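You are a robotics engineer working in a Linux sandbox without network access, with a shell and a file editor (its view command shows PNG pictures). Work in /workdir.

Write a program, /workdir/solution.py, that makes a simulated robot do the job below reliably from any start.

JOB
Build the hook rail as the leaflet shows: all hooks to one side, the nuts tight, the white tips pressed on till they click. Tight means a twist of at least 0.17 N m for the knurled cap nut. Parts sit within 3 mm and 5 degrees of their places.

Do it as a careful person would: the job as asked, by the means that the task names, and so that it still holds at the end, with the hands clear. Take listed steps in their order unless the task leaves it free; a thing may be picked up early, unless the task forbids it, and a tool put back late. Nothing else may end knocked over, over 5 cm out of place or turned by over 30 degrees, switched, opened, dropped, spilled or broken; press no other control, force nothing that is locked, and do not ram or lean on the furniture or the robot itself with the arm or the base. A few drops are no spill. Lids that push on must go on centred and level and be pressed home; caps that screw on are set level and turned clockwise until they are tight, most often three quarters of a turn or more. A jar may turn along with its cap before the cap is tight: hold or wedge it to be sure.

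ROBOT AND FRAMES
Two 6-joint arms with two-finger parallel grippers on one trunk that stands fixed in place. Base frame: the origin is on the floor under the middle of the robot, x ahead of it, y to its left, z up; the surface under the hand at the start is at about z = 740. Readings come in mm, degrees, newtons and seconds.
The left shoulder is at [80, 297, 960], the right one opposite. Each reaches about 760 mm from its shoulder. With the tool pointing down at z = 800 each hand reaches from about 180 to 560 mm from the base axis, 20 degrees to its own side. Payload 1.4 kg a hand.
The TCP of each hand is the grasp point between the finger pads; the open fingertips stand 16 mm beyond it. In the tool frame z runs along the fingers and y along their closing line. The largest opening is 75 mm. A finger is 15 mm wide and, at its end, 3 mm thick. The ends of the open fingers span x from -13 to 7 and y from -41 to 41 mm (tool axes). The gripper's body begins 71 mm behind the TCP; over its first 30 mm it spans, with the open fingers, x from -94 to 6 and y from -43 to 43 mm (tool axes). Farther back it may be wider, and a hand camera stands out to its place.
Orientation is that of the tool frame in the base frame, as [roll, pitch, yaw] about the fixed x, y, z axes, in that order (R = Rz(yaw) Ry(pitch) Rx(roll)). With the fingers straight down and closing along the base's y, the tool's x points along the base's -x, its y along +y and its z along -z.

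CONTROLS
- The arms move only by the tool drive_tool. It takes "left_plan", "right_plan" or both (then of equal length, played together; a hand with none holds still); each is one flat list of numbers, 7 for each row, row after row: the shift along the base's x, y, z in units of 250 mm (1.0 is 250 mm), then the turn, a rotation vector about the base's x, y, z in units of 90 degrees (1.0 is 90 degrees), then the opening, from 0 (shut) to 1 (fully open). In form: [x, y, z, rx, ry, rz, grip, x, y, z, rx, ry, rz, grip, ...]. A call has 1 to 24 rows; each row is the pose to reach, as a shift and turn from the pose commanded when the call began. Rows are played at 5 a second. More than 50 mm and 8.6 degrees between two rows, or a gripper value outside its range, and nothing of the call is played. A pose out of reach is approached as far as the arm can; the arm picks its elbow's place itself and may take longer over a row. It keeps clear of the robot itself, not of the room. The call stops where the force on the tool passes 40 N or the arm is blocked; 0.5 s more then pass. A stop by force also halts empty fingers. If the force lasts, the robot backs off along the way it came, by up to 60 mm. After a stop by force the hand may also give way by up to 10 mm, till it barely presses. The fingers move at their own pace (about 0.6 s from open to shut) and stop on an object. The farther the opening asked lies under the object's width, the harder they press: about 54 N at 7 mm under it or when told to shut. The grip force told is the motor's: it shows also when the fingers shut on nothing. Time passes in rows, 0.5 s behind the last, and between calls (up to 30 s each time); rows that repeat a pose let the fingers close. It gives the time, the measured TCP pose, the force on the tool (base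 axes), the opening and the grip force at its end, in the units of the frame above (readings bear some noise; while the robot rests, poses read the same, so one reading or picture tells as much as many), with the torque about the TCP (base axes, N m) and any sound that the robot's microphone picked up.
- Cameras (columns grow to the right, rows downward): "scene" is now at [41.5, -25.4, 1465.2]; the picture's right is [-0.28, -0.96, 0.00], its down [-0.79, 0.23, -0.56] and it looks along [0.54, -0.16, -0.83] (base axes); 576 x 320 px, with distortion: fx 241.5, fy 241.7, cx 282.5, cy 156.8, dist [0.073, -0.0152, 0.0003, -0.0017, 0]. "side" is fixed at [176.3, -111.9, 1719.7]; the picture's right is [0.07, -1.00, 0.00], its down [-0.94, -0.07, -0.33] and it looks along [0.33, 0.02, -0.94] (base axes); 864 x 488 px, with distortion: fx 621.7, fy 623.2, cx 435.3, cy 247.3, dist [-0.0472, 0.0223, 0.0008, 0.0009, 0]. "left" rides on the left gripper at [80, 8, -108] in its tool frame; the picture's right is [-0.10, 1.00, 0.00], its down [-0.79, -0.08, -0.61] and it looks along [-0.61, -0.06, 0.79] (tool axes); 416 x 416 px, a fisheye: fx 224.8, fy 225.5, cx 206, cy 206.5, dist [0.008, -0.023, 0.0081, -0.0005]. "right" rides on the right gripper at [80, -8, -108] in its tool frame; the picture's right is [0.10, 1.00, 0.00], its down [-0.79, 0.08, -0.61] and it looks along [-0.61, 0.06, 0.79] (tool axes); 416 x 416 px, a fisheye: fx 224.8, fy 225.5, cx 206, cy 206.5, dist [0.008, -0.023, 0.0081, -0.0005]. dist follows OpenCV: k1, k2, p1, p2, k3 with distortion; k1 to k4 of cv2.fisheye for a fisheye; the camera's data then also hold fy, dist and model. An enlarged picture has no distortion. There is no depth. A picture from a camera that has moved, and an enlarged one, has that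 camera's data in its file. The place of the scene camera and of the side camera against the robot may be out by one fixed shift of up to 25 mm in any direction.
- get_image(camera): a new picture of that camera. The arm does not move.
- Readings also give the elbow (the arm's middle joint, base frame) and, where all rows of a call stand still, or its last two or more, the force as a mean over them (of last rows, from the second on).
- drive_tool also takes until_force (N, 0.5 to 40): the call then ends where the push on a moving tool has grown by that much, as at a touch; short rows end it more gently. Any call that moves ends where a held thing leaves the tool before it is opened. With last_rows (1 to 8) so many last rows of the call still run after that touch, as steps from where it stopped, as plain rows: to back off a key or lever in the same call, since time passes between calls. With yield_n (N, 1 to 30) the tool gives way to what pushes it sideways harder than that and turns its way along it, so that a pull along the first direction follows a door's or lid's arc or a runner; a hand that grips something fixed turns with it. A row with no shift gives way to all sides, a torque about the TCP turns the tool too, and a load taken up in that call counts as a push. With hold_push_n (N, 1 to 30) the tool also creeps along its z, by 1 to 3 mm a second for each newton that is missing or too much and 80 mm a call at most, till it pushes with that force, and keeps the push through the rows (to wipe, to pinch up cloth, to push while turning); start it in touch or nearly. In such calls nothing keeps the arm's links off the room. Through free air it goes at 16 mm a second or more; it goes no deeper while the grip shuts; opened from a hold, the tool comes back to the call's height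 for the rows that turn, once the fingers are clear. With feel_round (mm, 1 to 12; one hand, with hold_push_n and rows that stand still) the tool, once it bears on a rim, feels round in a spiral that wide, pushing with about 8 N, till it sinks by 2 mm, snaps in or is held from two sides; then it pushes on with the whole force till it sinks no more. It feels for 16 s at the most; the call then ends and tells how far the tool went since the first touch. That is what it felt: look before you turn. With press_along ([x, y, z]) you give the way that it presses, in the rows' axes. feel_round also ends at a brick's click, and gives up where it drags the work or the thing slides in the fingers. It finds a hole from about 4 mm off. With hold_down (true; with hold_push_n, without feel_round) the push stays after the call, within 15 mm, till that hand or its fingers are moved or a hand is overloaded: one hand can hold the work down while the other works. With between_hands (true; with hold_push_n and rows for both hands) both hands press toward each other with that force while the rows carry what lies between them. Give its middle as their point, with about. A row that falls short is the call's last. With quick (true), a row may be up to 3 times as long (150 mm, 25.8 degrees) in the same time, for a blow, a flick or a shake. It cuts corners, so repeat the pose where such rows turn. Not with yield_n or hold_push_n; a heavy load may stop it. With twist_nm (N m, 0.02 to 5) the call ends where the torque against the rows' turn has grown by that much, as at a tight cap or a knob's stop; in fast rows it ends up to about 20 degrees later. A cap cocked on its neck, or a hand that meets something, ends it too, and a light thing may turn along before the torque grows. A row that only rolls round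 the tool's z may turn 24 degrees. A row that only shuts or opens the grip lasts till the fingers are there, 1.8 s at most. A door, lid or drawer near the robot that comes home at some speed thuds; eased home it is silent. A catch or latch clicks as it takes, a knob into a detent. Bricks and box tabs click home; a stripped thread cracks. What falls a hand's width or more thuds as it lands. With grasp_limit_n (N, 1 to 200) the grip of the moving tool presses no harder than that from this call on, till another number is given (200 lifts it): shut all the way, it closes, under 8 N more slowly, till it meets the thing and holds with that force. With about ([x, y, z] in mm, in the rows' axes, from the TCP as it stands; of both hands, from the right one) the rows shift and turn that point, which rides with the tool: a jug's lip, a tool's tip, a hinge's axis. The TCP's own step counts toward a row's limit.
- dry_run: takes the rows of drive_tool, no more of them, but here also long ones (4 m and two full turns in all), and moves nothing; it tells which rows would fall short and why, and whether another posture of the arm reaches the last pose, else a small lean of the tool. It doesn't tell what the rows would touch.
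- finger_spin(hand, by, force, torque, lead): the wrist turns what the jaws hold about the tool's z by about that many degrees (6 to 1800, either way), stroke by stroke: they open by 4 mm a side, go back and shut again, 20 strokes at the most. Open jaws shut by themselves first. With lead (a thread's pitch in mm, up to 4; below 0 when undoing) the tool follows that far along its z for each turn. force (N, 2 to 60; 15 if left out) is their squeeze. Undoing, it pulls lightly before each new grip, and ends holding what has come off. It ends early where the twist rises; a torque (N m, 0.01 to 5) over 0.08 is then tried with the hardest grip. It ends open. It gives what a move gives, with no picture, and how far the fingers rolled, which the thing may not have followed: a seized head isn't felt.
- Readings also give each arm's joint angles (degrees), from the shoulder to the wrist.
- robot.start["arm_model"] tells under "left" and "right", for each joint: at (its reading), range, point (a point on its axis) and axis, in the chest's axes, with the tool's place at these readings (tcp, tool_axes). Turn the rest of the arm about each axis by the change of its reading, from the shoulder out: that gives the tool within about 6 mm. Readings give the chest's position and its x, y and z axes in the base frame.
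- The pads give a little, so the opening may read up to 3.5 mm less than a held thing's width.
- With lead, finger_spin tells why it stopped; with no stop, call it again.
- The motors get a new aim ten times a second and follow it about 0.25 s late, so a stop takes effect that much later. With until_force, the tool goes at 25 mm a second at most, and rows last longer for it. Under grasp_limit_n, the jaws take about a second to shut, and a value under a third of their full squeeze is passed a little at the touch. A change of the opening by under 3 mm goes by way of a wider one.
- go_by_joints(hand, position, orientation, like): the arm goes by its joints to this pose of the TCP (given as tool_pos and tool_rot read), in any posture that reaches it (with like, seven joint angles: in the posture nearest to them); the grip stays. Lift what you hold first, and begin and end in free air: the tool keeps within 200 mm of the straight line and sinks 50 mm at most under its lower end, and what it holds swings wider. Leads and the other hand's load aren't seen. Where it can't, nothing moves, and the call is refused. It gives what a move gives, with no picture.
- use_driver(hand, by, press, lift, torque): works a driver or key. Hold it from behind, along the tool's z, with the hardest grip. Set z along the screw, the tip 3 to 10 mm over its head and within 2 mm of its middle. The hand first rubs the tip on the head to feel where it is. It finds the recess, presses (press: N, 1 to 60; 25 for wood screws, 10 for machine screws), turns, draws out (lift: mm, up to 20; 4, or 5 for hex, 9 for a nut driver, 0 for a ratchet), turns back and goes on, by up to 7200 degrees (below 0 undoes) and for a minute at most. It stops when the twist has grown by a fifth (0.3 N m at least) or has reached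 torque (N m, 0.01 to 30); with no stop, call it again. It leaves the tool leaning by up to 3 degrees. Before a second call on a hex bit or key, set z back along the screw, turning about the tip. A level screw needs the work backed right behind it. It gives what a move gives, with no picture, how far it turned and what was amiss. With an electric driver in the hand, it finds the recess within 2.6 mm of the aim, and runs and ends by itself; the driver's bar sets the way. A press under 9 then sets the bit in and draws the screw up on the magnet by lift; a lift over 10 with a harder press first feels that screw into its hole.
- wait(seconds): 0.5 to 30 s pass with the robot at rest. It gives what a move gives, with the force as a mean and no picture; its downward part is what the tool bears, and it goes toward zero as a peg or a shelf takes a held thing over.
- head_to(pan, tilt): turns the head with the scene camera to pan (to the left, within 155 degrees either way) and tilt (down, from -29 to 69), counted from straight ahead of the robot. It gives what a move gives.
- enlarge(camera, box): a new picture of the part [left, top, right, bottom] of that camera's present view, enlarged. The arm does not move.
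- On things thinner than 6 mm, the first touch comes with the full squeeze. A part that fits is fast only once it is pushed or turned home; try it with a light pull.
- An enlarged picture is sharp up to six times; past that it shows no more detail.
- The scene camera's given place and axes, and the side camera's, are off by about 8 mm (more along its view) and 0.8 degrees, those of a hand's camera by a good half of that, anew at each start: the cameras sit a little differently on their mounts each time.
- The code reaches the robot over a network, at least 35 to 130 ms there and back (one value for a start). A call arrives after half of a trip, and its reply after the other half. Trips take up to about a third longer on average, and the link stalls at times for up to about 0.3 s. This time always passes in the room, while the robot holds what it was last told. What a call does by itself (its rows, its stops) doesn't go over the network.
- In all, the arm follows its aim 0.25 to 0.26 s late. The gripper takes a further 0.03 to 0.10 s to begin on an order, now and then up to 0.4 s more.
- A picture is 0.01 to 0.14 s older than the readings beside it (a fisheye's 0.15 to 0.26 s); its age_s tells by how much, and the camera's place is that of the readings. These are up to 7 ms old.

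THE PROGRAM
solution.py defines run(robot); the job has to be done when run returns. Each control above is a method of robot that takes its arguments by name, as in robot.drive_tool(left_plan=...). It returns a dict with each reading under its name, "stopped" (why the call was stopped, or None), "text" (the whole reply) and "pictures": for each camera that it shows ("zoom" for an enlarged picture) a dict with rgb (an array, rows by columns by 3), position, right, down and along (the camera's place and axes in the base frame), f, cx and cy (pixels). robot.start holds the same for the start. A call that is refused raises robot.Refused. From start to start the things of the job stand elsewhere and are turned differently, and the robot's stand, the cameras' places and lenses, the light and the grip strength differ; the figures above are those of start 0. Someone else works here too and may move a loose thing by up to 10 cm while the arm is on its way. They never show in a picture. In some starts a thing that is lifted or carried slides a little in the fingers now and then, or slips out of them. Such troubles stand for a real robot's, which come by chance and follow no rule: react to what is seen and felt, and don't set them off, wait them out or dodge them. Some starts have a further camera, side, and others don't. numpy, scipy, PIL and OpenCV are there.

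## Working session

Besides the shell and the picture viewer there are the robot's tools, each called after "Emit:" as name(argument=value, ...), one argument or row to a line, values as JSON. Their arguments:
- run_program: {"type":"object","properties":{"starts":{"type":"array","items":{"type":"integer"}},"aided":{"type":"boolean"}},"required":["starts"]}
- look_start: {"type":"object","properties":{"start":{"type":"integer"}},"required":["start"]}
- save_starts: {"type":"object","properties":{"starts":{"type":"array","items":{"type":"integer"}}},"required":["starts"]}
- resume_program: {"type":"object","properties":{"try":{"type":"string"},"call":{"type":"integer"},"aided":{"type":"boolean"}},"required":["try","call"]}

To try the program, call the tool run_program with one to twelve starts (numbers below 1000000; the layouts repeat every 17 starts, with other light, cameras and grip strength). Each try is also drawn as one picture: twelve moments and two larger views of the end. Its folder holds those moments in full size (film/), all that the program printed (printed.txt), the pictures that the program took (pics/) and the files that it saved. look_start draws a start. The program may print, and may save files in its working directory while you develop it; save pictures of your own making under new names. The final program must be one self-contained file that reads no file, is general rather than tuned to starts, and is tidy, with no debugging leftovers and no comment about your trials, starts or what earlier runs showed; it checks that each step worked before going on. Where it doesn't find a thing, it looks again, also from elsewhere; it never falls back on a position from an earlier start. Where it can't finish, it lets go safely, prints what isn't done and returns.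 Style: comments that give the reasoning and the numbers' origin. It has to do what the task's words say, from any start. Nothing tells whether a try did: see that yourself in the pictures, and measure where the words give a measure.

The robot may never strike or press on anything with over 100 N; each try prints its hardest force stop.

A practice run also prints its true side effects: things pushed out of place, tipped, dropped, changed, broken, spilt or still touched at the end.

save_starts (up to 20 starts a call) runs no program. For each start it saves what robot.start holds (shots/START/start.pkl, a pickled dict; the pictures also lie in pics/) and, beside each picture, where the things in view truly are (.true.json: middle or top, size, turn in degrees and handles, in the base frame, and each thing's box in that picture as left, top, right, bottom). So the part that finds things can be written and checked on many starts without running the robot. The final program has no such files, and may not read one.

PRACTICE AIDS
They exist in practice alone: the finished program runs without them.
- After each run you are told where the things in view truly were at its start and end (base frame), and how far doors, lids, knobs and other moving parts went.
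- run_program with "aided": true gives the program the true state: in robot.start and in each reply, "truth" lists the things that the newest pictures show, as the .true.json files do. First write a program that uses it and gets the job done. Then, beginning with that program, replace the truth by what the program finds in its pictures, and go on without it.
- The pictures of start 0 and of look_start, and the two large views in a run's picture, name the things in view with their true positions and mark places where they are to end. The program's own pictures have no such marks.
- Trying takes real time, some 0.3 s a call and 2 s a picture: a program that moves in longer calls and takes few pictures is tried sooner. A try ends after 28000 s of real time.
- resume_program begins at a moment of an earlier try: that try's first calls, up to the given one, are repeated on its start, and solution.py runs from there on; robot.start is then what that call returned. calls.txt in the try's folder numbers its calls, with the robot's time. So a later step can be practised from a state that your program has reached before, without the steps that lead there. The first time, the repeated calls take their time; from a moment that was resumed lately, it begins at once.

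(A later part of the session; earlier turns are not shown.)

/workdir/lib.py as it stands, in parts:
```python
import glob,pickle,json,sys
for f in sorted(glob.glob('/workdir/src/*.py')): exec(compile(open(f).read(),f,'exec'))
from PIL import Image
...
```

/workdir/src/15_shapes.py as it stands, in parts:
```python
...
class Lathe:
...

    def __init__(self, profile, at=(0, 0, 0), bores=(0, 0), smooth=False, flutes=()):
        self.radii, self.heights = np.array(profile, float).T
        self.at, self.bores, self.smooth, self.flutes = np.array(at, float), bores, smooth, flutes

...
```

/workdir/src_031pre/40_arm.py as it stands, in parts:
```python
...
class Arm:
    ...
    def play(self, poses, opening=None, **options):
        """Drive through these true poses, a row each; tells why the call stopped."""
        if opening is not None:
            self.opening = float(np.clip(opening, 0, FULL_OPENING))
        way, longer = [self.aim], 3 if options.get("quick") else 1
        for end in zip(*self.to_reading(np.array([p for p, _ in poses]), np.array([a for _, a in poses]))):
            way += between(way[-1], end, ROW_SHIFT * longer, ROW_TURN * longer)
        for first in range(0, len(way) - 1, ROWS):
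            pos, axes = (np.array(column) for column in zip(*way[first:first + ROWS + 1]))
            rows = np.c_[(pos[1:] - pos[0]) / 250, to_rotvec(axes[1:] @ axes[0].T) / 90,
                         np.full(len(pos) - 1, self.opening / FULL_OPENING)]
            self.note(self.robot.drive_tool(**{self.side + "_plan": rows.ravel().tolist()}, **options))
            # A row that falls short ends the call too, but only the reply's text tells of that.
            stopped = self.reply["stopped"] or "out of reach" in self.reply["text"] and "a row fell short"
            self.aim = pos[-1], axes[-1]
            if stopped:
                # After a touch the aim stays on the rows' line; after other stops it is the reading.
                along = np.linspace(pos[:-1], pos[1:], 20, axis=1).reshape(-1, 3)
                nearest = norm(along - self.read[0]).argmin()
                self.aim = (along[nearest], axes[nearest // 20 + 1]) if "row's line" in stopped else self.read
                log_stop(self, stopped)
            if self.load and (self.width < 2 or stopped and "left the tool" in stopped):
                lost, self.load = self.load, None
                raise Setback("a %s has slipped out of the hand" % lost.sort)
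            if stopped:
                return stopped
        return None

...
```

```bash
cd /workdir && cat src/65_hands.py
```

```text
# ---------------------------------------------------------------- taking up and setting down

TRAIL = 1.3                  # how far over its aim a hand ends that comes down
# The least share of a part's outline that shows when it is there. Edges drown in
# chrome's reflections, and most in those of an upturned hook's saddle.
LEAST_MATCH = {"spacer": 0.4, "tip": 0.55, "upturned hook": 0.2}


def holding(load, place):
    """The hand's pose that brings its load to this place."""
    axes = place.axes @ load.axes.T
    return place.pos - axes @ load.pos, axes


class Hands(Eyes):
    """Takes parts up, and moves them to where the hand that fits them can use them."""

    def grasp(self, arm, grip, part, known):
        """Shut the fingers on the part, which is on the lists as `known`."""
        # Two looks from 45 mm apart tell how far away it is.
        pos, axes = drawn_back(grip.on(part), HOVER)
        sides = [(pos + mm * unit(axes[:, 1] * [1, 1, 0]), axes) for mm in (45, -45, 30, -30, 0)]
        first = next((pose for pose in sides if arm.slack(*pose) > 3 and arm.clearance(
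            [pose, ((pos + pose[0]) / 2, axes)], grip.opening, self.things()) > 10), sides[-1])
        self.travel(arm, first, opening=grip.opening)
        fits, height = [], part.pos[2]
        for reach, play, turns in ((18, 3, 10), (5, 2, 2)):
            if fits:
                arm.move(*drawn_back(grip.on(part), HOVER))
            arm.settle(*(drawn_back(grip.on(part), 24) if fits else first))
            fits.append(self.sight_part(arm, part, reach, [play, play, 1.5, 0, 0], turns, but=known))
            log("look", part.kind, fits[-1].pos - part.pos, wrap(fits[-1].yaw - part.yaw), fits[-1].match)
            if fits[-1].match < LEAST_MATCH.get(part.kind, 0.3):
                raise Gone("a %s is not where it was" % part.kind)
            part = fits[-1] if part.sort == "bar" else crossing(fits, height)
        pos, axes = grip.on(part)
        above = pos + 12 * UP, axes
        if arm.play(arm.line(*above, 6.0) + arm.line(pos - TRAIL * UP, axes, 4.0, above), until_force=12):
            log("met", arm.pose[0] - pos, arm.force)
            if arm.pose[0][2] > pos[2] + 3.5:
                raise Setback("the fingers met something beside a %s" % part.kind)
            arm.move(arm.goal[0] + 2.5 * UP)
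        arm.grip(0)
        log("shut", arm.width, arm.force, arm.pose[0] - pos)
        if abs(arm.width + PAD_GIVE - grip.width) > 2.6:
            raise Setback("the fingers missed a %s" % part.kind)
        load = part.seen_from(*arm.pose)
        load.pos[1] -= load.world(grip.pinch)[1]             # the pads centre it between them
        arm.load, arm.hold, arm.source = load.at(load.pos, grip.axes.T), grip, part

    def take(self, arm, grip, part, known):
        """Pick up the part. If that goes wrong, both it and the grip stay in doubt."""
        self.loose.remove(known)
        self.doubtful.append(known)
        self.failures.append((grip, part.pos))
        self.grasp(arm, grip, part, known)
        self.doubtful.remove(known)
        pos, axes = grip.on(arm.source)
        above = pos + 12 * UP, axes
        arm.play(arm.line(*above, 5.0) + arm.line(*drawn_back((pos, axes), HOVER), 15.0, above))
        self.check_load(arm)
        self.failures.pop()

    def check_load(self, arm):
        """Look how the load lies in the hand now; it may have slid."""
        load = arm.load
        found = self.sight_part(arm, load.carried_by(*arm.pose), 6, [1, 1, 1, 2, 2], 16, level=False)
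        new = found.seen_from(*found.view.tool)
        log("held", arm.width, new.pos - load.pos, to_rotvec(new.axes @ load.axes.T), found.match)
        if found.match < min(LEAST_MATCH.get(load.kind, 0.3), 0.3):
            raise Setback("a %s does not lie in the hand as it should" % load.kind)
        arm.load = new
        return found

    def release(self, arm, opening):
        arm.load = None
        arm.grip(opening)
        pos, axes = arm.goal
        arm.play(arm.line(pos + 22 * UP, step=8.0) + [drawn_back((pos, axes), HOVER)])

    def set_down(self, arm, spot):
        """Put the load on the table. One that leans there is left to tip over onto its foot."""
        self.travel(arm, drawn_back(holding(arm.load, spot), HOVER))
        self.check_load(arm)
        pos, axes = holding(arm.load, spot)
        arm.move(pos + 8 * UP, axes, step=15.0)
        touched = arm.lower(18)
        part = arm.load.carried_by(*arm.pose)
        log("set down", bool(touched), part.pos - spot.pos)
        if spot.axes[2, 2] > 0.99 and abs(part.pos[2] - spot.pos[2]) < 6 and touched and part.sort != "bar":
            self.loose.append(part.at(np.r_[part.pos[:2], spot.pos[2]], turn(2, part.yaw)))
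        else:
            self.doubtful.append(part)
        self.release(arm, arm.hold.opening)

    def put_back(self, arm):
        """Free the load from whatever it is on, and leave it where it was taken from."""
        for angle in (1.5, -1.5, 0):
            pos, axes = arm.goal
            height = TABLE + STUD_TOP + 35 - arm.load.carried_by(*arm.pose).skin[:, 2].min()
            if height < 0 or not arm.move(pos + height * UP, step=5.0, until_force=15):
                pos, axes = holding(arm.load, arm.source)
                if arm.slack(pos, axes) < 2:     # it has turned in the fingers
                    pos, axes = arm.hold.on(arm.source)
                self.travel(arm, drawn_back((pos, axes), HOVER))
                arm.move(pos + 25 * UP, axes)
                arm.lower(35)
                break
            arm.move(arm.goal[0] - 2 * UP, turn(2, angle) @ axes)
        self.doubtful.append(arm.load.carried_by(*arm.pose))
        self.release(arm, arm.hold.opening)

    def relay(self, part, fitter):
        """An arm, a grip and the part's poses before and after, to move it to a good place
        for the hand that fits it, and to tip it up if it has fallen; None if there is no way."""
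        arms = sorted((self.right, self.left), key=lambda arm: norm(part.pos - arm.base) + 100 * (arm is not fitter))
        ways = [turning_over(part.kind)] if part.kind in RESTS else []
        ways += [(None, grips(part.kind, most, any_way=True)) for most in (40, 60)]
        for lean, choices in ways[:1 if part.sort == "bar" else None]:
            spots = self.rest_spots(part) if part.sort == "bar" else self.free_spots(part, fitter, lean)
            for arm in arms:
                plan = self.transfer(arm, part, spots, choices)
                if plan:
                    return arm, *plan
        return None

    def fitters(self, place):
        """The arms that can bring a part to this place on the rail, each with its grips, the best first.
        The right hand has the finer calibration; beyond 535 mm it has to lean over by more than 20 degrees."""
        arms = sorted((self.right, self.left),
                      key=lambda arm: max(norm((place.pos - arm.base)[:2]), 515) + 20 * (arm is self.left))
        for most, arm in itertools.product((30, 44), arms):
            choices = grips(place.kind, most)
            if any(self.best_place(arm, grip, [(0, place)], None)[1] for grip in choices):
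                yield arm, choices

    def next_move(self, place):
        """The part to move next for this place on the rail, the arm, the grip, and the part's
        poses before and after. If no part can go there at once, one is brought nearer or
        stood up, or else a neighbour is cleared out of its way. None if no grip serves."""
        parts = [part for part in self.loose if part.sort == place.kind]
        neighbours = [other for other in self.loose
                      if other not in parts and min(part.gap(other.pos) for part in parts) < 50]
        for self.margin, movable in [(margin, parts) for margin in MARGINS] + [(MARGINS[1], neighbours)]:
            for fitter, choices in self.fitters(place):
                parts.sort(key=lambda part: (part.kind in RESTS, norm(part.pos - fitter.base)))
                for part in parts:
                    plan = part.kind == place.kind and self.transfer(fitter, part, [(0, place)], choices)
                    if plan:
                        return part, fitter, *plan
                for part in movable:
                    plan = part.kind != "bar" and self.relay(part, fitter)
                    if plan:
                        return part, *plan
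        return None

    def shove(self, parts):
        """Slide one of these parts into the open with the back of the shut fingers."""
        ways = ((part, arm, self.shoving(arm, part)) for part in parts for arm in (self.right, self.left) if part.sort != "bar")
        part, arm, plan = next((way for way in ways if way[2]), (parts[0], None, None))
        self.loose.remove(part)
        self.doubtful.append(part)
        if not plan:
            raise Setback("no hand can get at a %s" % part.kind)
        (pos, axes), end, shift = plan
        log("== shove", part.kind, arm.side, part.pos, shift, axes[:, 2], arm.reply["time_s"])
        hover = pos - 60 * axes[:, 2], axes
        self.travel(arm, hover, opening=0)
        arm.settle(*hover)
        found = self.sight_part(arm, part, 14, [3, 3, 1.5, 0, 0], 10, but=part)
        log("look", part.kind, found.pos - part.pos, found.match)
        if found.match < LEAST_MATCH.get(part.kind, 0.3):
            raise Gone("a %s is not where it was" % part.kind)
        offset = (found.pos - part.pos) * [1, 1, 0]
        if arm.move(pos + offset, step=5.0, until_force=8):
            offset[2] += 2.5                                 # it has met the table
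        log("behind", arm.pose[0] - pos, arm.force)
        self.doubtful[-1] = found.at(found.pos + shift)
        arm.move(end[0] + offset, end[1], step=5.0, until_force=12)
        log("shoved", arm.pose[0] - end[0], arm.force)
        pos, axes = arm.goal[0] - 4 * unit(shift), arm.goal[1]
        arm.play([(pos, axes)] + arm.line(pos - 60 * axes[:, 2], axes, 15.0, (pos, axes)))

    def clear_board(self):
        """A hand gets at parts by the robot's board only if it leans far out over the plate.
        So they are moved into the open while the plate is still bare."""
        for point in BY_BOARD:
            if len(self.known_parts()) < sum(map(self.wanted, ("bar", "spacer", "hook", "nut", "tip"))):
                self.scan(*point)
        board, self.margin = BODY.at(self.right.base - self.right.told_base), MARGINS[0]
        for _ in range(4):
            parts = [part for part in self.known_parts() if board.gap(part.skin * [1, 1, 0] + 850 * UP).min() < HOVER]
            if not parts:
                return
            move = self.relay(parts[0], self.right)
            if move:
                arm, grip, start, end = move
                log("== clear", parts[0].kind, grip.tilt, start.yaw, arm.side, parts[0].pos, end.pos, arm.reply["time_s"])
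                self.take(arm, grip, start, parts[0])
                self.set_down(arm, end)
            else:
                self.shove(parts)

    def fetch(self, seat):
        """Get a part for this seat into a hand. Gives the arm, and the pose that the part is to have on the rail."""
        for _ in range(6):
            self.take_stock(seat.kind)
            move = self.next_move(self.on_plate(seat))
            if not move:
                self.shove([part for part in self.loose if part.sort == seat.kind])
                continue
            part, arm, grip, start, end = move
            final = norm(end.pos - self.on_plate(seat).pos) < 1
            log("== fetch" if final else "== relay", part.kind, grip.tilt, grip.turned, grip.roll, grip.hold, arm.side, self.margin, part.pos, end.pos, end.yaw, arm.reply["time_s"])
            self.take(arm, grip, start, part)
            if final:
                return arm, end
            self.set_down(arm, end)
        raise Setback("no %s comes to stand where a hand can take it to the rail" % seat.kind)
```

```bash
cd /workdir && cat src/70_build.py src/80_run.py
```

```text
# ---------------------------------------------------------------- building the rail

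# The leaflet's steps after the plate, and how high over the table each part's foot ends up.
SEAT_HEIGHTS = dict(spacer=8.0, bar=24.0, hook=26.0, nut=42.0, tip=56.0)
# How far each slides down its stud or prong before it has to be turned or pressed, if at all.
SLIDES = dict(spacer=48.0, bar=32.0, hook=26.0, nut=6.5, tip=4.5)
# Where to try next if it doesn't slip on, along and across the line of sight. The chamfers
# catch from about 1.2 mm, and along that line the camera errs most.
PECKS = [(0, 0), (1.5, 0), (-1.5, 0), (0, 1.5), (0, -1.5), (3, 0), (-3, 0), (1.7, 1.7), (-1.7, -1.7), (1.7, -1.7), (-1.7, 1.7)]
PITCH, NUT_TRAVEL = 1.25, 7.5    # of the M8 studs, and from the thread's start down to the hook
NUT_TURN = NUT_TRAVEL / PITCH * 360
SNUG, TIGHT = 0.20, 0.24     # N m; the job asks for 0.17, and the pads slip at about 0.3
TURNING_OPENING = 38.0
ATTEMPTS = 8


def seats(kind):
    """Where the parts of a kind belong, in the plate's frame. The prongs point to the robot."""
    lift = UP * SEAT_HEIGHTS[kind]
    if kind == "bar":
        return [Thing(kind, lift)]
    return [Thing(kind, place + lift - PRONG * (kind == "tip"), turn(2, 180)) for place in STUD_PLACES]


def sunk(turned):
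    """How far down a nut is after that many degrees."""
    return min(turned, NUT_TURN) / 360 * PITCH


class Job(Hands):
    hand = None              # the arm that fits the present part
    turned = None            # how far the newest nut has been turned, as long as it is not tight

    # -- onto its stud or prong

    def find_pin(self, kind, top):
        """Where the hand's camera sees the top of the stud or prong that is expected
        at `top`; for the bar, the middle between the studs' tops. Gives the rail's yaw too."""
        arm, spot, spread = self.hand, UP * STUD_TOP, [2, 2, 1.5, 0.1, 0.1]
        cover = [arm.load.carried_by(*arm.pose)]
        if kind == "bar":
            # The inner stud on the camera's side gives the place, and the plate's long edge the yaw.
            place = min(STUD_PLACES[1:3], key=lambda place: norm(self.plate.world(place) - arm.lens.pos))
            stud = self.look(arm, Thing("stud", top - spot + self.plate.axes @ place), 13, spread + [0], cover=cover)
            slab = Thing("plate", stud.pos - self.plate.axes @ place, self.plate.axes, SHAPES["plate"][:1])
            view = arm.close_view(stud.pos, 45)
            slab = best_fit(view, slab, 3, [2, 0, 0, 0, 0, 1.5], (-2, -1, 0, 1, 2), cover + self.fitted + [arm.fingers_in(view)])
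            log("  slab", slab.pos - stud.pos + self.plate.axes @ place, slab.yaw - self.plate.yaw, slab.match)
            show(view, [slab], "slab", cover)
            found = self.plate.at(stud.pos - slab.axes @ place, slab.axes)
            found.match = stud.match
        elif kind in ("nut", "tip"):
            # Among so much chrome a short pin is easily mistaken, so its hook is found first.
            hook = min((part for part in self.fitted if part.kind == "hook"), key=lambda part: norm(part.pos - top))
            spot = UP * (STUD_TOP - SEAT_HEIGHTS["hook"]) if kind == "nut" else PRONG + UP * PRONG_TOP
            pin = Lathe([(4, HUB_TOP), (4, spot[2] - 1.6), (2.9, spot[2])]) if kind == "nut" else HOOK_ARM[0]
            solids = hook.solids + ([pin] if kind == "nut" else cap_nut(UP * HUB_TOP))
            view = arm.close_view(hook.skin if kind == "tip" else [top, top - 30 * UP], 17 if kind == "tip" else 26)
            cover.append(arm.fingers_in(view))
            whole = best_fit(view, Thing("hook", hook.pos, hook.axes, solids), 13, spread + [2], (-2, 0, 2), cover)
            found = best_fit(view, Thing("pin", whole.pos, whole.axes, [pin]), 1.5, [1, 1, 1, 0, 0, 0], cover=cover)
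            log("  hook", whole.pos - hook.pos, whole.match, found.pos - whole.pos)
            show(view, [whole, found], "pin", cover)
        else:
            found = self.look(arm, Thing("stud", top - spot, self.plate.axes), 13, spread + [0], cover=cover)
        log("pin", found.world(spot) - top, found.match)
        if found.match < 0.3:
            raise Setback("the place for a %s is not in sight" % kind)
        self.track_plate(top, found.world(spot))
        return found.world(spot), found.yaw

    def track_plate(self, expected, seen):
        """The plate slides easily. Share a miss at one point out between a shift (3 mm are
        likely) and a turn (1.5 degrees), allowing 1.5 mm for the sighting itself."""
        rates = np.c_[np.eye(2), np.radians(np.cross(UP, expected - self.plate.pos))[:2]]
        likely = np.diag([3.0, 3.0, 1.5]) ** 2
        change = likely @ rates.T @ np.linalg.solve(rates @ likely @ rates.T + 1.5 ** 2 * np.eye(2), (seen - expected)[:2])
        self.move_plate(self.plate.at(self.plate.pos + change * [1, 1, 0], turn(2, change[2]) @ self.plate.axes))

    def line_up(self, seat, place):
        """Find out how the load lies to its stud or prong. Gives the hand's pose at which
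        the load's hole is right on the top of it."""
        arm, kind = self.hand, seat.kind
        mouth = UP * 4 * (kind == "hook")          # a hook's lips hang 4 mm under its saddle
        top = self.plate.world(seat.pos * [1, 1, 0] + UP * (SEAT_HEIGHTS["hook"] + PRONG_TOP if kind == "tip" else STUD_TOP))
        meeting = lambda: holding(arm.load, place.at(top - mouth))
        pos, axes = meeting()
        across = unit(axes[:, 1] * [1, 1, 0])
        across *= np.sign(across @ (arm.base - pos))
        if kind in ROUND:
            # The pin has to show under the near side of the load.
            to_camera = pos + 18 * UP + axes @ arm.mount[0] - top
            hidden = HOLDS[kind][0] / 2 + 7 - 18 * norm(to_camera[:2]) / to_camera[2]
            hover = pos + 18 * UP - max(hidden, 0) * unit(to_camera * [1, 1, 0]), axes
        else:
            # Bar and hook hide the stud, so they look from beside it.
            hover = pos + 18 * UP + across * (40 if kind == "bar" else 34), axes
        self.travel(arm, hover)
        arm.settle(*hover)
        seen = self.check_load(arm)
        top, yaw = self.find_pin(kind, top)
        if kind == "bar":
            place = place.at(place.pos, turn(2, yaw))
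        else:
            if kind == "hook":
                place = self.on_plate(seat)
            # One picture leaves open how far away the load is. Resting its rim on the
            # top tells its height, and with that its place along the line of sight.
            pos, axes = meeting()
            arm.move(pos + across * (5.5 if kind == "tip" else 7) + 8 * UP, axes, step=15.0)
            for _ in range(3):
                if not arm.lower(16):
                    raise Setback("a %s met nothing where its place was seen" % kind)
                rise = top[2] - arm.load.carried_by(*arm.pose).world(mouth)[2]
                log("touch", rise, arm.force)
                if rise > -3.5:          # no picture errs by more; then the joints' friction has passed for a touch
                    break
            arm.load = raised(seen, rise).seen_from(*seen.view.tool)
            arm.move(arm.goal[0] + 6 * UP)
        return meeting()

    def slip_on(self, kind, meeting):
        """Lower the load as far as it slides. Rubbing about for the hole would only drag
        the plate along, so after a miss the hand lifts and tries beside."""
        arm, (pos, axes) = self.hand, meeting
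        along, across = flat(heading(axes[:, 0]) + 180), unit(axes[:, 1] * [1, 1, 0])
        depth = lambda: pos[2] - arm.pose[0][2]
        # Depths read up to 4 mm short after a long slide, 2 mm after a short one. A hook on its lips is 4 mm high.
        enough = SLIDES[kind] - dict(spacer=6.0, bar=4.5).get(kind, 2.5)
        # The bar has to meet four studs at once, and its ends may hang some mm low.
        rise, swings = (9, (0, 0.6, -0.6)) if kind == "bar" else (5, (0,))
        for swing, (ahead, aside) in itertools.product(swings, PECKS):
            over, axes = pos + ahead * along + aside * across + rise * UP, turn(2, swing) @ meeting[1]
            arm.settle(over, axes)
            arm.lower(rise + SLIDES[kind] + 6, 6)
            log("peck", ahead, aside, "depth", depth(), (arm.pose[0] - pos)[:2], arm.force)
            if depth() > min(5, enough):
                break
            arm.move(arm.goal[0] * [1, 1, 0] + UP * over[2])
        else:
            raise Setback("a %s would not go on" % kind)
        # A hole that leans on its stud catches at the ledge under the thread, and a hook's
        # lips on the bar's edges. A shake frees it.
        rock = dict(hook=2.8, bar=0.4).get(kind, 0)
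        for attempt in range(9):
            if depth() > enough:
                return
            here = arm.goal[0] + 2 * UP
            arm.play([(here + flat(120.0 * k + 90 * attempt) * 2.5 * 0.8 ** k, turn(2, 2 * (-0.7) ** k) @ axes) for k in range(7)]
                     + [(here + flat(100.0 * attempt) * 0.8 * (attempt > 0), turn(2, rock * (0, 1, -1)[attempt % 3]) @ axes)])
            arm.lower(SLIDES[kind] - depth() + 4, 9)
            log("shake", depth(), (arm.pose[0] - pos)[:2], arm.force)
        if depth() < enough:
            raise Setback("a %s sticks on its way down" % kind)

    # -- nuts and tips

    def spanner(self, nut):
        """The grip, and the first and last yaw, for long clockwise strokes round this nut.
        A far one needs a tilted hand; the roll joint allows 102 degrees to either side."""
        arm, best = self.hand, (None, 0, 0)
        yaws = heading(nut.pos - arm.base) + np.linspace(102, -102, 25)
        things = self.things()
        for grip in [Grip("nut", tilt) for tilt in range(0, 45, 5)]:
            poses = [grip.on(nut.at(nut.pos - NUT_TRAVEL * UP, turn(2, yaw))) for yaw in yaws]
            first = None
            for yaw, pose in zip(yaws, poses):
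                if arm.slack(pose[0] + 10 * UP, pose[1]) > 4 and arm.clearance([pose], TURNING_OPENING, things) > 2:
                    first = yaw if first is None else first
                    if first - yaw > best[1] - best[2] + 10 * (grip is not best[0]):
                        best = grip, first, yaw
                else:
                    first = None
            if best[1] - best[2] > 190:
                break
        return best

    def regrip(self):
        """Take hold of the nut that a setback has left on its stud."""
        seated = self.fitted[-1]
        nut = seated.at(seated.pos + UP * (NUT_TRAVEL - sunk(self.turned)))
        plan = self.transfer(self.hand, nut, [(0, nut)], grips("nut", 44))
        if not plan:
            raise Setback("there is no room to turn a nut")
        try:
            self.grasp(self.hand, *plan[:2], seated)
        except Gone:
            self.fitted, self.turned = self.fitted[:-1], None
            raise

    def screw(self):
        """Turn the nut that the hand holds on its stud until it is tight."""
        arm, self.turned = self.hand, self.turned or 0.0
        nut = Thing("nut", arm.load.carried_by(*arm.goal).pos + sunk(self.turned) * UP)
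        arm.load, tilt, stops = None, arm.hold.tilt, 0
        grip, first, last = self.spanner(nut)
        if first - last < 30:
            raise Setback("there is no room to turn a nut")
        log("spanner", grip.tilt, first - last)
        yaw = lambda: (first + last) / 2 + wrap(heading(arm.pose[1][:, 1]) - 90 - (first + last) / 2)
        at = lambda yaw, down, tilt=grip.tilt: Grip("nut", tilt).on(nut.at(nut.pos - down * UP, turn(2, yaw)))
        for _ in range(int((NUT_TURN + 500) / (first - last)) + 6):
            start = (first + last) / 2 + 10 if stops % 2 else first
            arm.grip(TURNING_OPENING)
            count = int(max(abs(start - yaw()) / 22, abs(grip.tilt - tilt) / 8)) + 2
            back = [at(y, sunk(self.turned), t) for y, t in np.linspace((yaw(), tilt), (start, grip.tilt), count)[1:]]
            if min(arm.slack(*pose) for pose in back) < 2 or arm.clearance(back, TURNING_OPENING, self.things()) < 0.5:
                # The first grip may lie outside the strokes' range; then the way leads over the nut.
                log("over the nut")
                self.release(arm, TURNING_OPENING)
                self.travel(arm, drawn_back(back[-1], HOVER))
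                arm.settle(*drawn_back(back[-1], 24))
                stopped = arm.move(*back[-1], step=4.0, until_force=12)
            else:
                stopped = arm.play(back + back[-1:], quick=True)
            if stopped:
                raise Setback("the hand was stopped beside a nut")
            arm.grip(0)
            tilt = grip.tilt
            if abs(arm.width + PAD_GIVE - grip.width) > 3.2:
                raise Setback("the fingers missed a nut")
            if stops % 2:
                # A slow pull with a fresh grip proves it. Leaning on it keeps the plate from turning too.
                why = arm.play([at(start - a, sunk(self.turned) + 2.5) for a in np.arange(0, 23, 2.0)], twist_nm=TIGHT)
            else:
                quick = self.turned + start - last < NUT_TURN - 250
                angles = np.linspace(0, start - last, int((start - last - 1) / (17 if quick else 8.5)) + 2)[1:]
                why = arm.play([at(start - a, sunk(self.turned + a)) for a in angles], twist_nm=SNUG, quick=bool(quick))
            self.turned += start - yaw()
            log("stroke", round(self.turned), arm.width, arm.force, arm.moment[2], arm.pose[0][2] - at(0, sunk(self.turned))[0][2], why and why[14:60])
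            resisted = bool(why and "torque" in why)
            if resisted and stops % 2 and self.turned > NUT_TURN - 400:
                self.turned = None
                return
            stops += resisted or stops % 2
        raise Setback("a nut does not get tight as it should")

    def press(self, meeting):
        """Push the tip home. It snaps at about 9 N, 9 mm down, and at 14 N the rail would
        begin to tip over its front edge; hence the small steps."""
        arm = self.hand
        depth = lambda: meeting[0][2] - arm.pose[0][2]
        for _ in range(12):
            arm.move(arm.goal[0] - 1.5 * UP)
            log("press", depth(), arm.pose[0][2] - arm.goal[0][2], arm.force, arm.clicked)
            if arm.force[2] > (8 if arm.clicked else 15) or arm.clicked and depth() > 12:
                break
        arm.move(arm.pose[0])
        if not arm.clicked:
            raise Setback("a tip does not click")

    # -- the whole job

    def fit(self, seat):
        kind = seat.kind
        if self.turned is None:
            self.hand, place = self.fetch(seat)
            meeting = self.line_up(seat, place)
            self.hand.clicked = False
            self.slip_on(kind, meeting)
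            if kind == "tip":
                self.press(meeting)
            self.fitted.append(self.on_plate(seat))
        else:
            self.regrip()
        if kind == "nut":
            self.screw()
        self.release(self.hand, self.hand.hold.opening)

    def clear_hands(self):
        for arm in (self.right, self.left):
            if arm.load:
                self.put_back(arm)
            elif arm.goal[0][2] < TABLE + 100:
                self.release(arm, max(arm.width + 14, arm.opening))

    def persist(self, step, *arguments):
        """Do the step. After a setback, get the hands clear, look at the table anew and try again."""
        self.failures, used = [], 0
        while True:
            try:
                if used:
                    self.clear_hands()
                    self.survey()
                return step(*arguments)
            except (Setback, self.robot.Refused) as trouble:
                log("SETBACK", trouble, self.right.reply["time_s"])
                used += getattr(trouble, "attempts", 1)
                if used >= ATTEMPTS:
                    raise

    def build(self):
        self.persist(lambda: self.plate or self.survey())
        self.persist(self.calibrate, self.right)
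        self.persist(self.calibrate, self.left)
        save_state(self, "cal")
        with contextlib.suppress(Setback):       # what is left there may yet be reached later
            self.persist(self.clear_board)
        self.persist(self.clear_hands)
        for kind in SEAT_HEIGHTS:
            for seat in seats(kind):
                self.persist(self.fit, seat)
            save_state(self, kind)

    def lacking(self):
        items = ["%d x %s" % (self.wanted(kind), kind) for kind in SEAT_HEIGHTS if self.wanted(kind)]
        return ", ".join(["the last nut's tightening"] * (self.turned is not None) + items)

    def withdraw(self):
        """Lay down what a hand still holds, and take the hands away from the work."""
        for step in (self.clear_hands, lambda: self.park(self.right), lambda: self.park(self.left)):
            with contextlib.suppress(Setback, self.robot.Refused):
                step()


def run(robot):
    job = Job(robot)
    try:
        job.build()
        print("The hook rail is built.")
    except (Setback, robot.Refused) as trouble:
        print("Not done, because %s. The rail still lacks: %s." % (trouble, job.lacking()))
    finally:
        job.withdraw()
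```

```bash
cd /workdir && cat > strip.py <<'EOF'
"""strip.py [out]: src/*.py without the logging -> tidy file, with a few lint checks."""
import ast, glob, sys, re, builtins
out = sys.argv[1] if len(sys.argv) > 1 else 'final.py'
text = ''.join(open(f).read() for f in sorted(glob.glob('src/*.py')))
DEV = {'log', 'log_stop', 'show', 'save_state'}
def dev(n):
    if isinstance(n, ast.Expr) and isinstance(n.value, ast.Call) and getattr(n.value.func, 'id', None) in DEV: return True
    return isinstance(n, (ast.For, ast.If)) and not n.orelse and all(dev(b) for b in n.body)
drop = set()
for n in ast.walk(ast.parse(text)):
    if isinstance(n, ast.stmt) and dev(n): drop |= set(range(n.lineno, n.end_lineno + 1))
text = ''.join(l for i, l in enumerate(text.splitlines(True), 1) if i not in drop)
text = re.sub(r'\n{4,}', '\n\n\n', text)
text = re.sub(r'\n{2,3}(# -{20})', r'\n\n\n\1', text)
open(out, 'w').write(text)
tree = ast.parse(text)
loads = {n.id for n in ast.walk(tree) if isinstance(n, ast.Name) and isinstance(n.ctx, ast.Load)}
attrs = {n.attr for n in ast.walk(tree) if isinstance(n, ast.Attribute) and isinstance(n.ctx, ast.Load)}
stores = {n.id for n in ast.walk(tree) if isinstance(n, ast.Name) and isinstance(n.ctx, ast.Store)}
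defs = {n.name for n in ast.walk(tree) if isinstance(n, (ast.FunctionDef, ast.ClassDef))}
args = {a.arg for n in ast.walk(tree) if isinstance(n, ast.arguments) for a in n.args + n.kwonlyargs + [x for x in (n.vararg, n.kwarg) if x]}
imports = {(a.asname or a.name) for n in ast.walk(tree) if isinstance(n, (ast.Import, ast.ImportFrom)) for a in n.names}
exc = {n.name for n in ast.walk(tree) if isinstance(n, ast.ExceptHandler)}
print('undefined', loads - stores - defs - args - imports - exc - set(dir(builtins)))
print('unused defs', defs - loads - attrs - {'__init__', 'run'}, 'imports', imports - loads, 'names', stores - loads - attrs - {'_'})
print('unused attrs', {n.attr for n in ast.walk(tree) if isinstance(n, ast.Attribute) and isinstance(n.ctx, ast.Store)} - attrs)
for fn in ast.walk(tree):
    if isinstance(fn, ast.FunctionDef):
        l = {n.id for n in ast.walk(fn) if isinstance(n, ast.Name) and isinstance(n.ctx, ast.Load)}
        s = {n.id for n in ast.walk(fn) if isinstance(n, ast.Name) and isinstance(n.ctx, ast.Store)} | {a.arg for a in fn.args.args}
        if s - l - {'_', 'self'}: print('unused in', fn.name, s - l - {'_', 'self'})
lines = text.splitlines()
print(len(lines), 'lines; over 125:', [i for i, l in enumerate(lines, 1) if len(l) > 125], 'over 120:', sum(len(l) > 120 for l in lines))
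EOF
python3 strip.py; cat /tmp/t8.py; echo ------; cat /tmp/t10.py; echo -----; cat ld.py dev/e10.py
```

```text
undefined set()
unused defs set() imports set() names {'attempts'}
unused attrs {'soft', 'moment', 'roll'}
unused in candidates {'total'}
unused in patches {'count'}
unused in edges {'eye'}
unused in look_along {'but'}
2178 lines; over 125: [1064, 1156, 1205, 1304, 1455, 1813, 1878, 1916, 2011, 2012] over 120: 20
import sys,re,time;sys.path.insert(0,'/workdir')
from ld import *
J=state('030_start69','spacer')
ims=[]
for n in ('091','097','103'):
    d=pickle.load(open('runs/030_start69/v%s_map.pkl'%n,'rb'))[0];v=View.__new__(View);v.__dict__.update(d)
    view=v.crop(J.plate.skin,220);t=time.time();fits=[]
    for roll in range(-75,91,15):
        bar=Thing('bar',J.plate.pos*[1,1,0]+UP*(TABLE+8),J.plate.axes@turn(1,roll))
        for c in candidates(view,bar,130,range(-20,21),1.4,4.0)[:2]:
            r=refine([view],search(view,c,3,(-.5,0,.5),step=2),[3,3,2,1,8,1],step=1.5,cover=[])
            fits.append((r.match,roll,c.match,r))
    fits.sort(key=lambda f:-f[0]);print(n,round(time.time()-t,1))
    for m,roll,cm,r in fits[:8]: print('  ',round(m,2),roll,round(float(cm),2),r.pos.round(1),Rotation.from_matrix(r.axes).as_euler('ZXY',degrees=True).round(1))
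------
import sys,re,time;sys.path.insert(0,'/workdir')
from ld import *
J=state('030_start69','spacer')
def log(*a): print(*a)
import lib;lib.log=log
d=pickle.load(open('runs/030_start69/v091_map.pkl','rb'))[0];v=View.__new__(View);v.__dict__.update(d);J.map.view=v
t=time.time();bar=J.map.fallen_bar(J.plate.at((J.plate.pos+J.blocks[0].pos)/2),[J.plate]+J.fitted+J.blocks);print(time.time()-t,bar and bar.pos,bar and bar.skin[:,2].min(),J.plate.pos,J.blocks[0].pos)
J.forget(lambda p:p.sort=='bar');J.loose.append(bar)
t=time.time();mv=J.next_move(J.on_plate(seats('bar')[0]));print(time.time()-t,J.margin)
if mv: p,A,g,s,e=mv;print(A.side,g.hold,g.tilt,g.turned,g.roll,g.pinch,e.pos,Rotation.from_matrix(e.axes).as_euler('ZXY',degrees=True))
-----
from lib import *
exec(open('dev/00_log.py').read().replace('def log(','def _log_(').replace('def show(','def _show_('))
def state(run,name):
    d=pickle.load(open(f'/workdir/runs/{run}/{name}.pkl','rb'))
    return load_state(Fake(d['start']),f'/workdir/runs/{run}/{name}.pkl')

def run(robot):
    import traceback
    J=Job(Timed(robot))
    try:
        J.persist(lambda: J.plate or J.survey());J.persist(J.calibrate,J.right);J.persist(J.calibrate,J.left)
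        for seat in seats('spacer'): J.persist(J.fit,seat)
        save_state(J,'spacer');seat=seats('bar')[0]
        rng=np.random.default_rng(int(J.plate.pos[0]*100))
        for k,s in enumerate(rng.permutation([.2,.45,.7,.9])+rng.uniform(-.12,.12,4)):
            arm,place=J.persist(J.fetch,seat)
            pos,axes=holding(arm.load,place.at(J.plate.world(UP*STUD_TOP)))
            across=unit(axes[:,1]*[1,1,0]);across*=np.sign(across@(arm.base-pos))
            poses=J.route(arm,(pos+18*UP+40*across,axes))
            way=np.cumsum(norm(np.diff([arm.goal[0]]+[p for p,_ in poses],axis=0)[:,:2]))
            n=int(np.searchsorted(way,min(s,1)*way[-1]-1e-6))
            arm.play(poses[:n+1]);b=arm.load.carried_by(*arm.pose).seen_from(J.plate.pos,J.plate.axes)
            arm.load=None;arm.grip(40);arm.grip(40)
            log('DROP',k,s,b.pos,'rest',J.blocks[0].seen_from(J.plate.pos,J.plate.axes).pos)
            J.persist(lambda:(J.clear_hands(),J.survey()));save_state(J,'drop%d'%k)
            for b in J.loose:
                if b.sort=='bar': b=b.seen_from(J.plate.pos,J.plate.axes);log('LIES',b.kind,b.pos,Rotation.from_matrix(b.axes).as_euler('ZXY',degrees=True))
        J.persist(J.fit,seat);log('DONE')
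    except Exception:
        log('FAILED',traceback.format_exc())
    J.withdraw()
```

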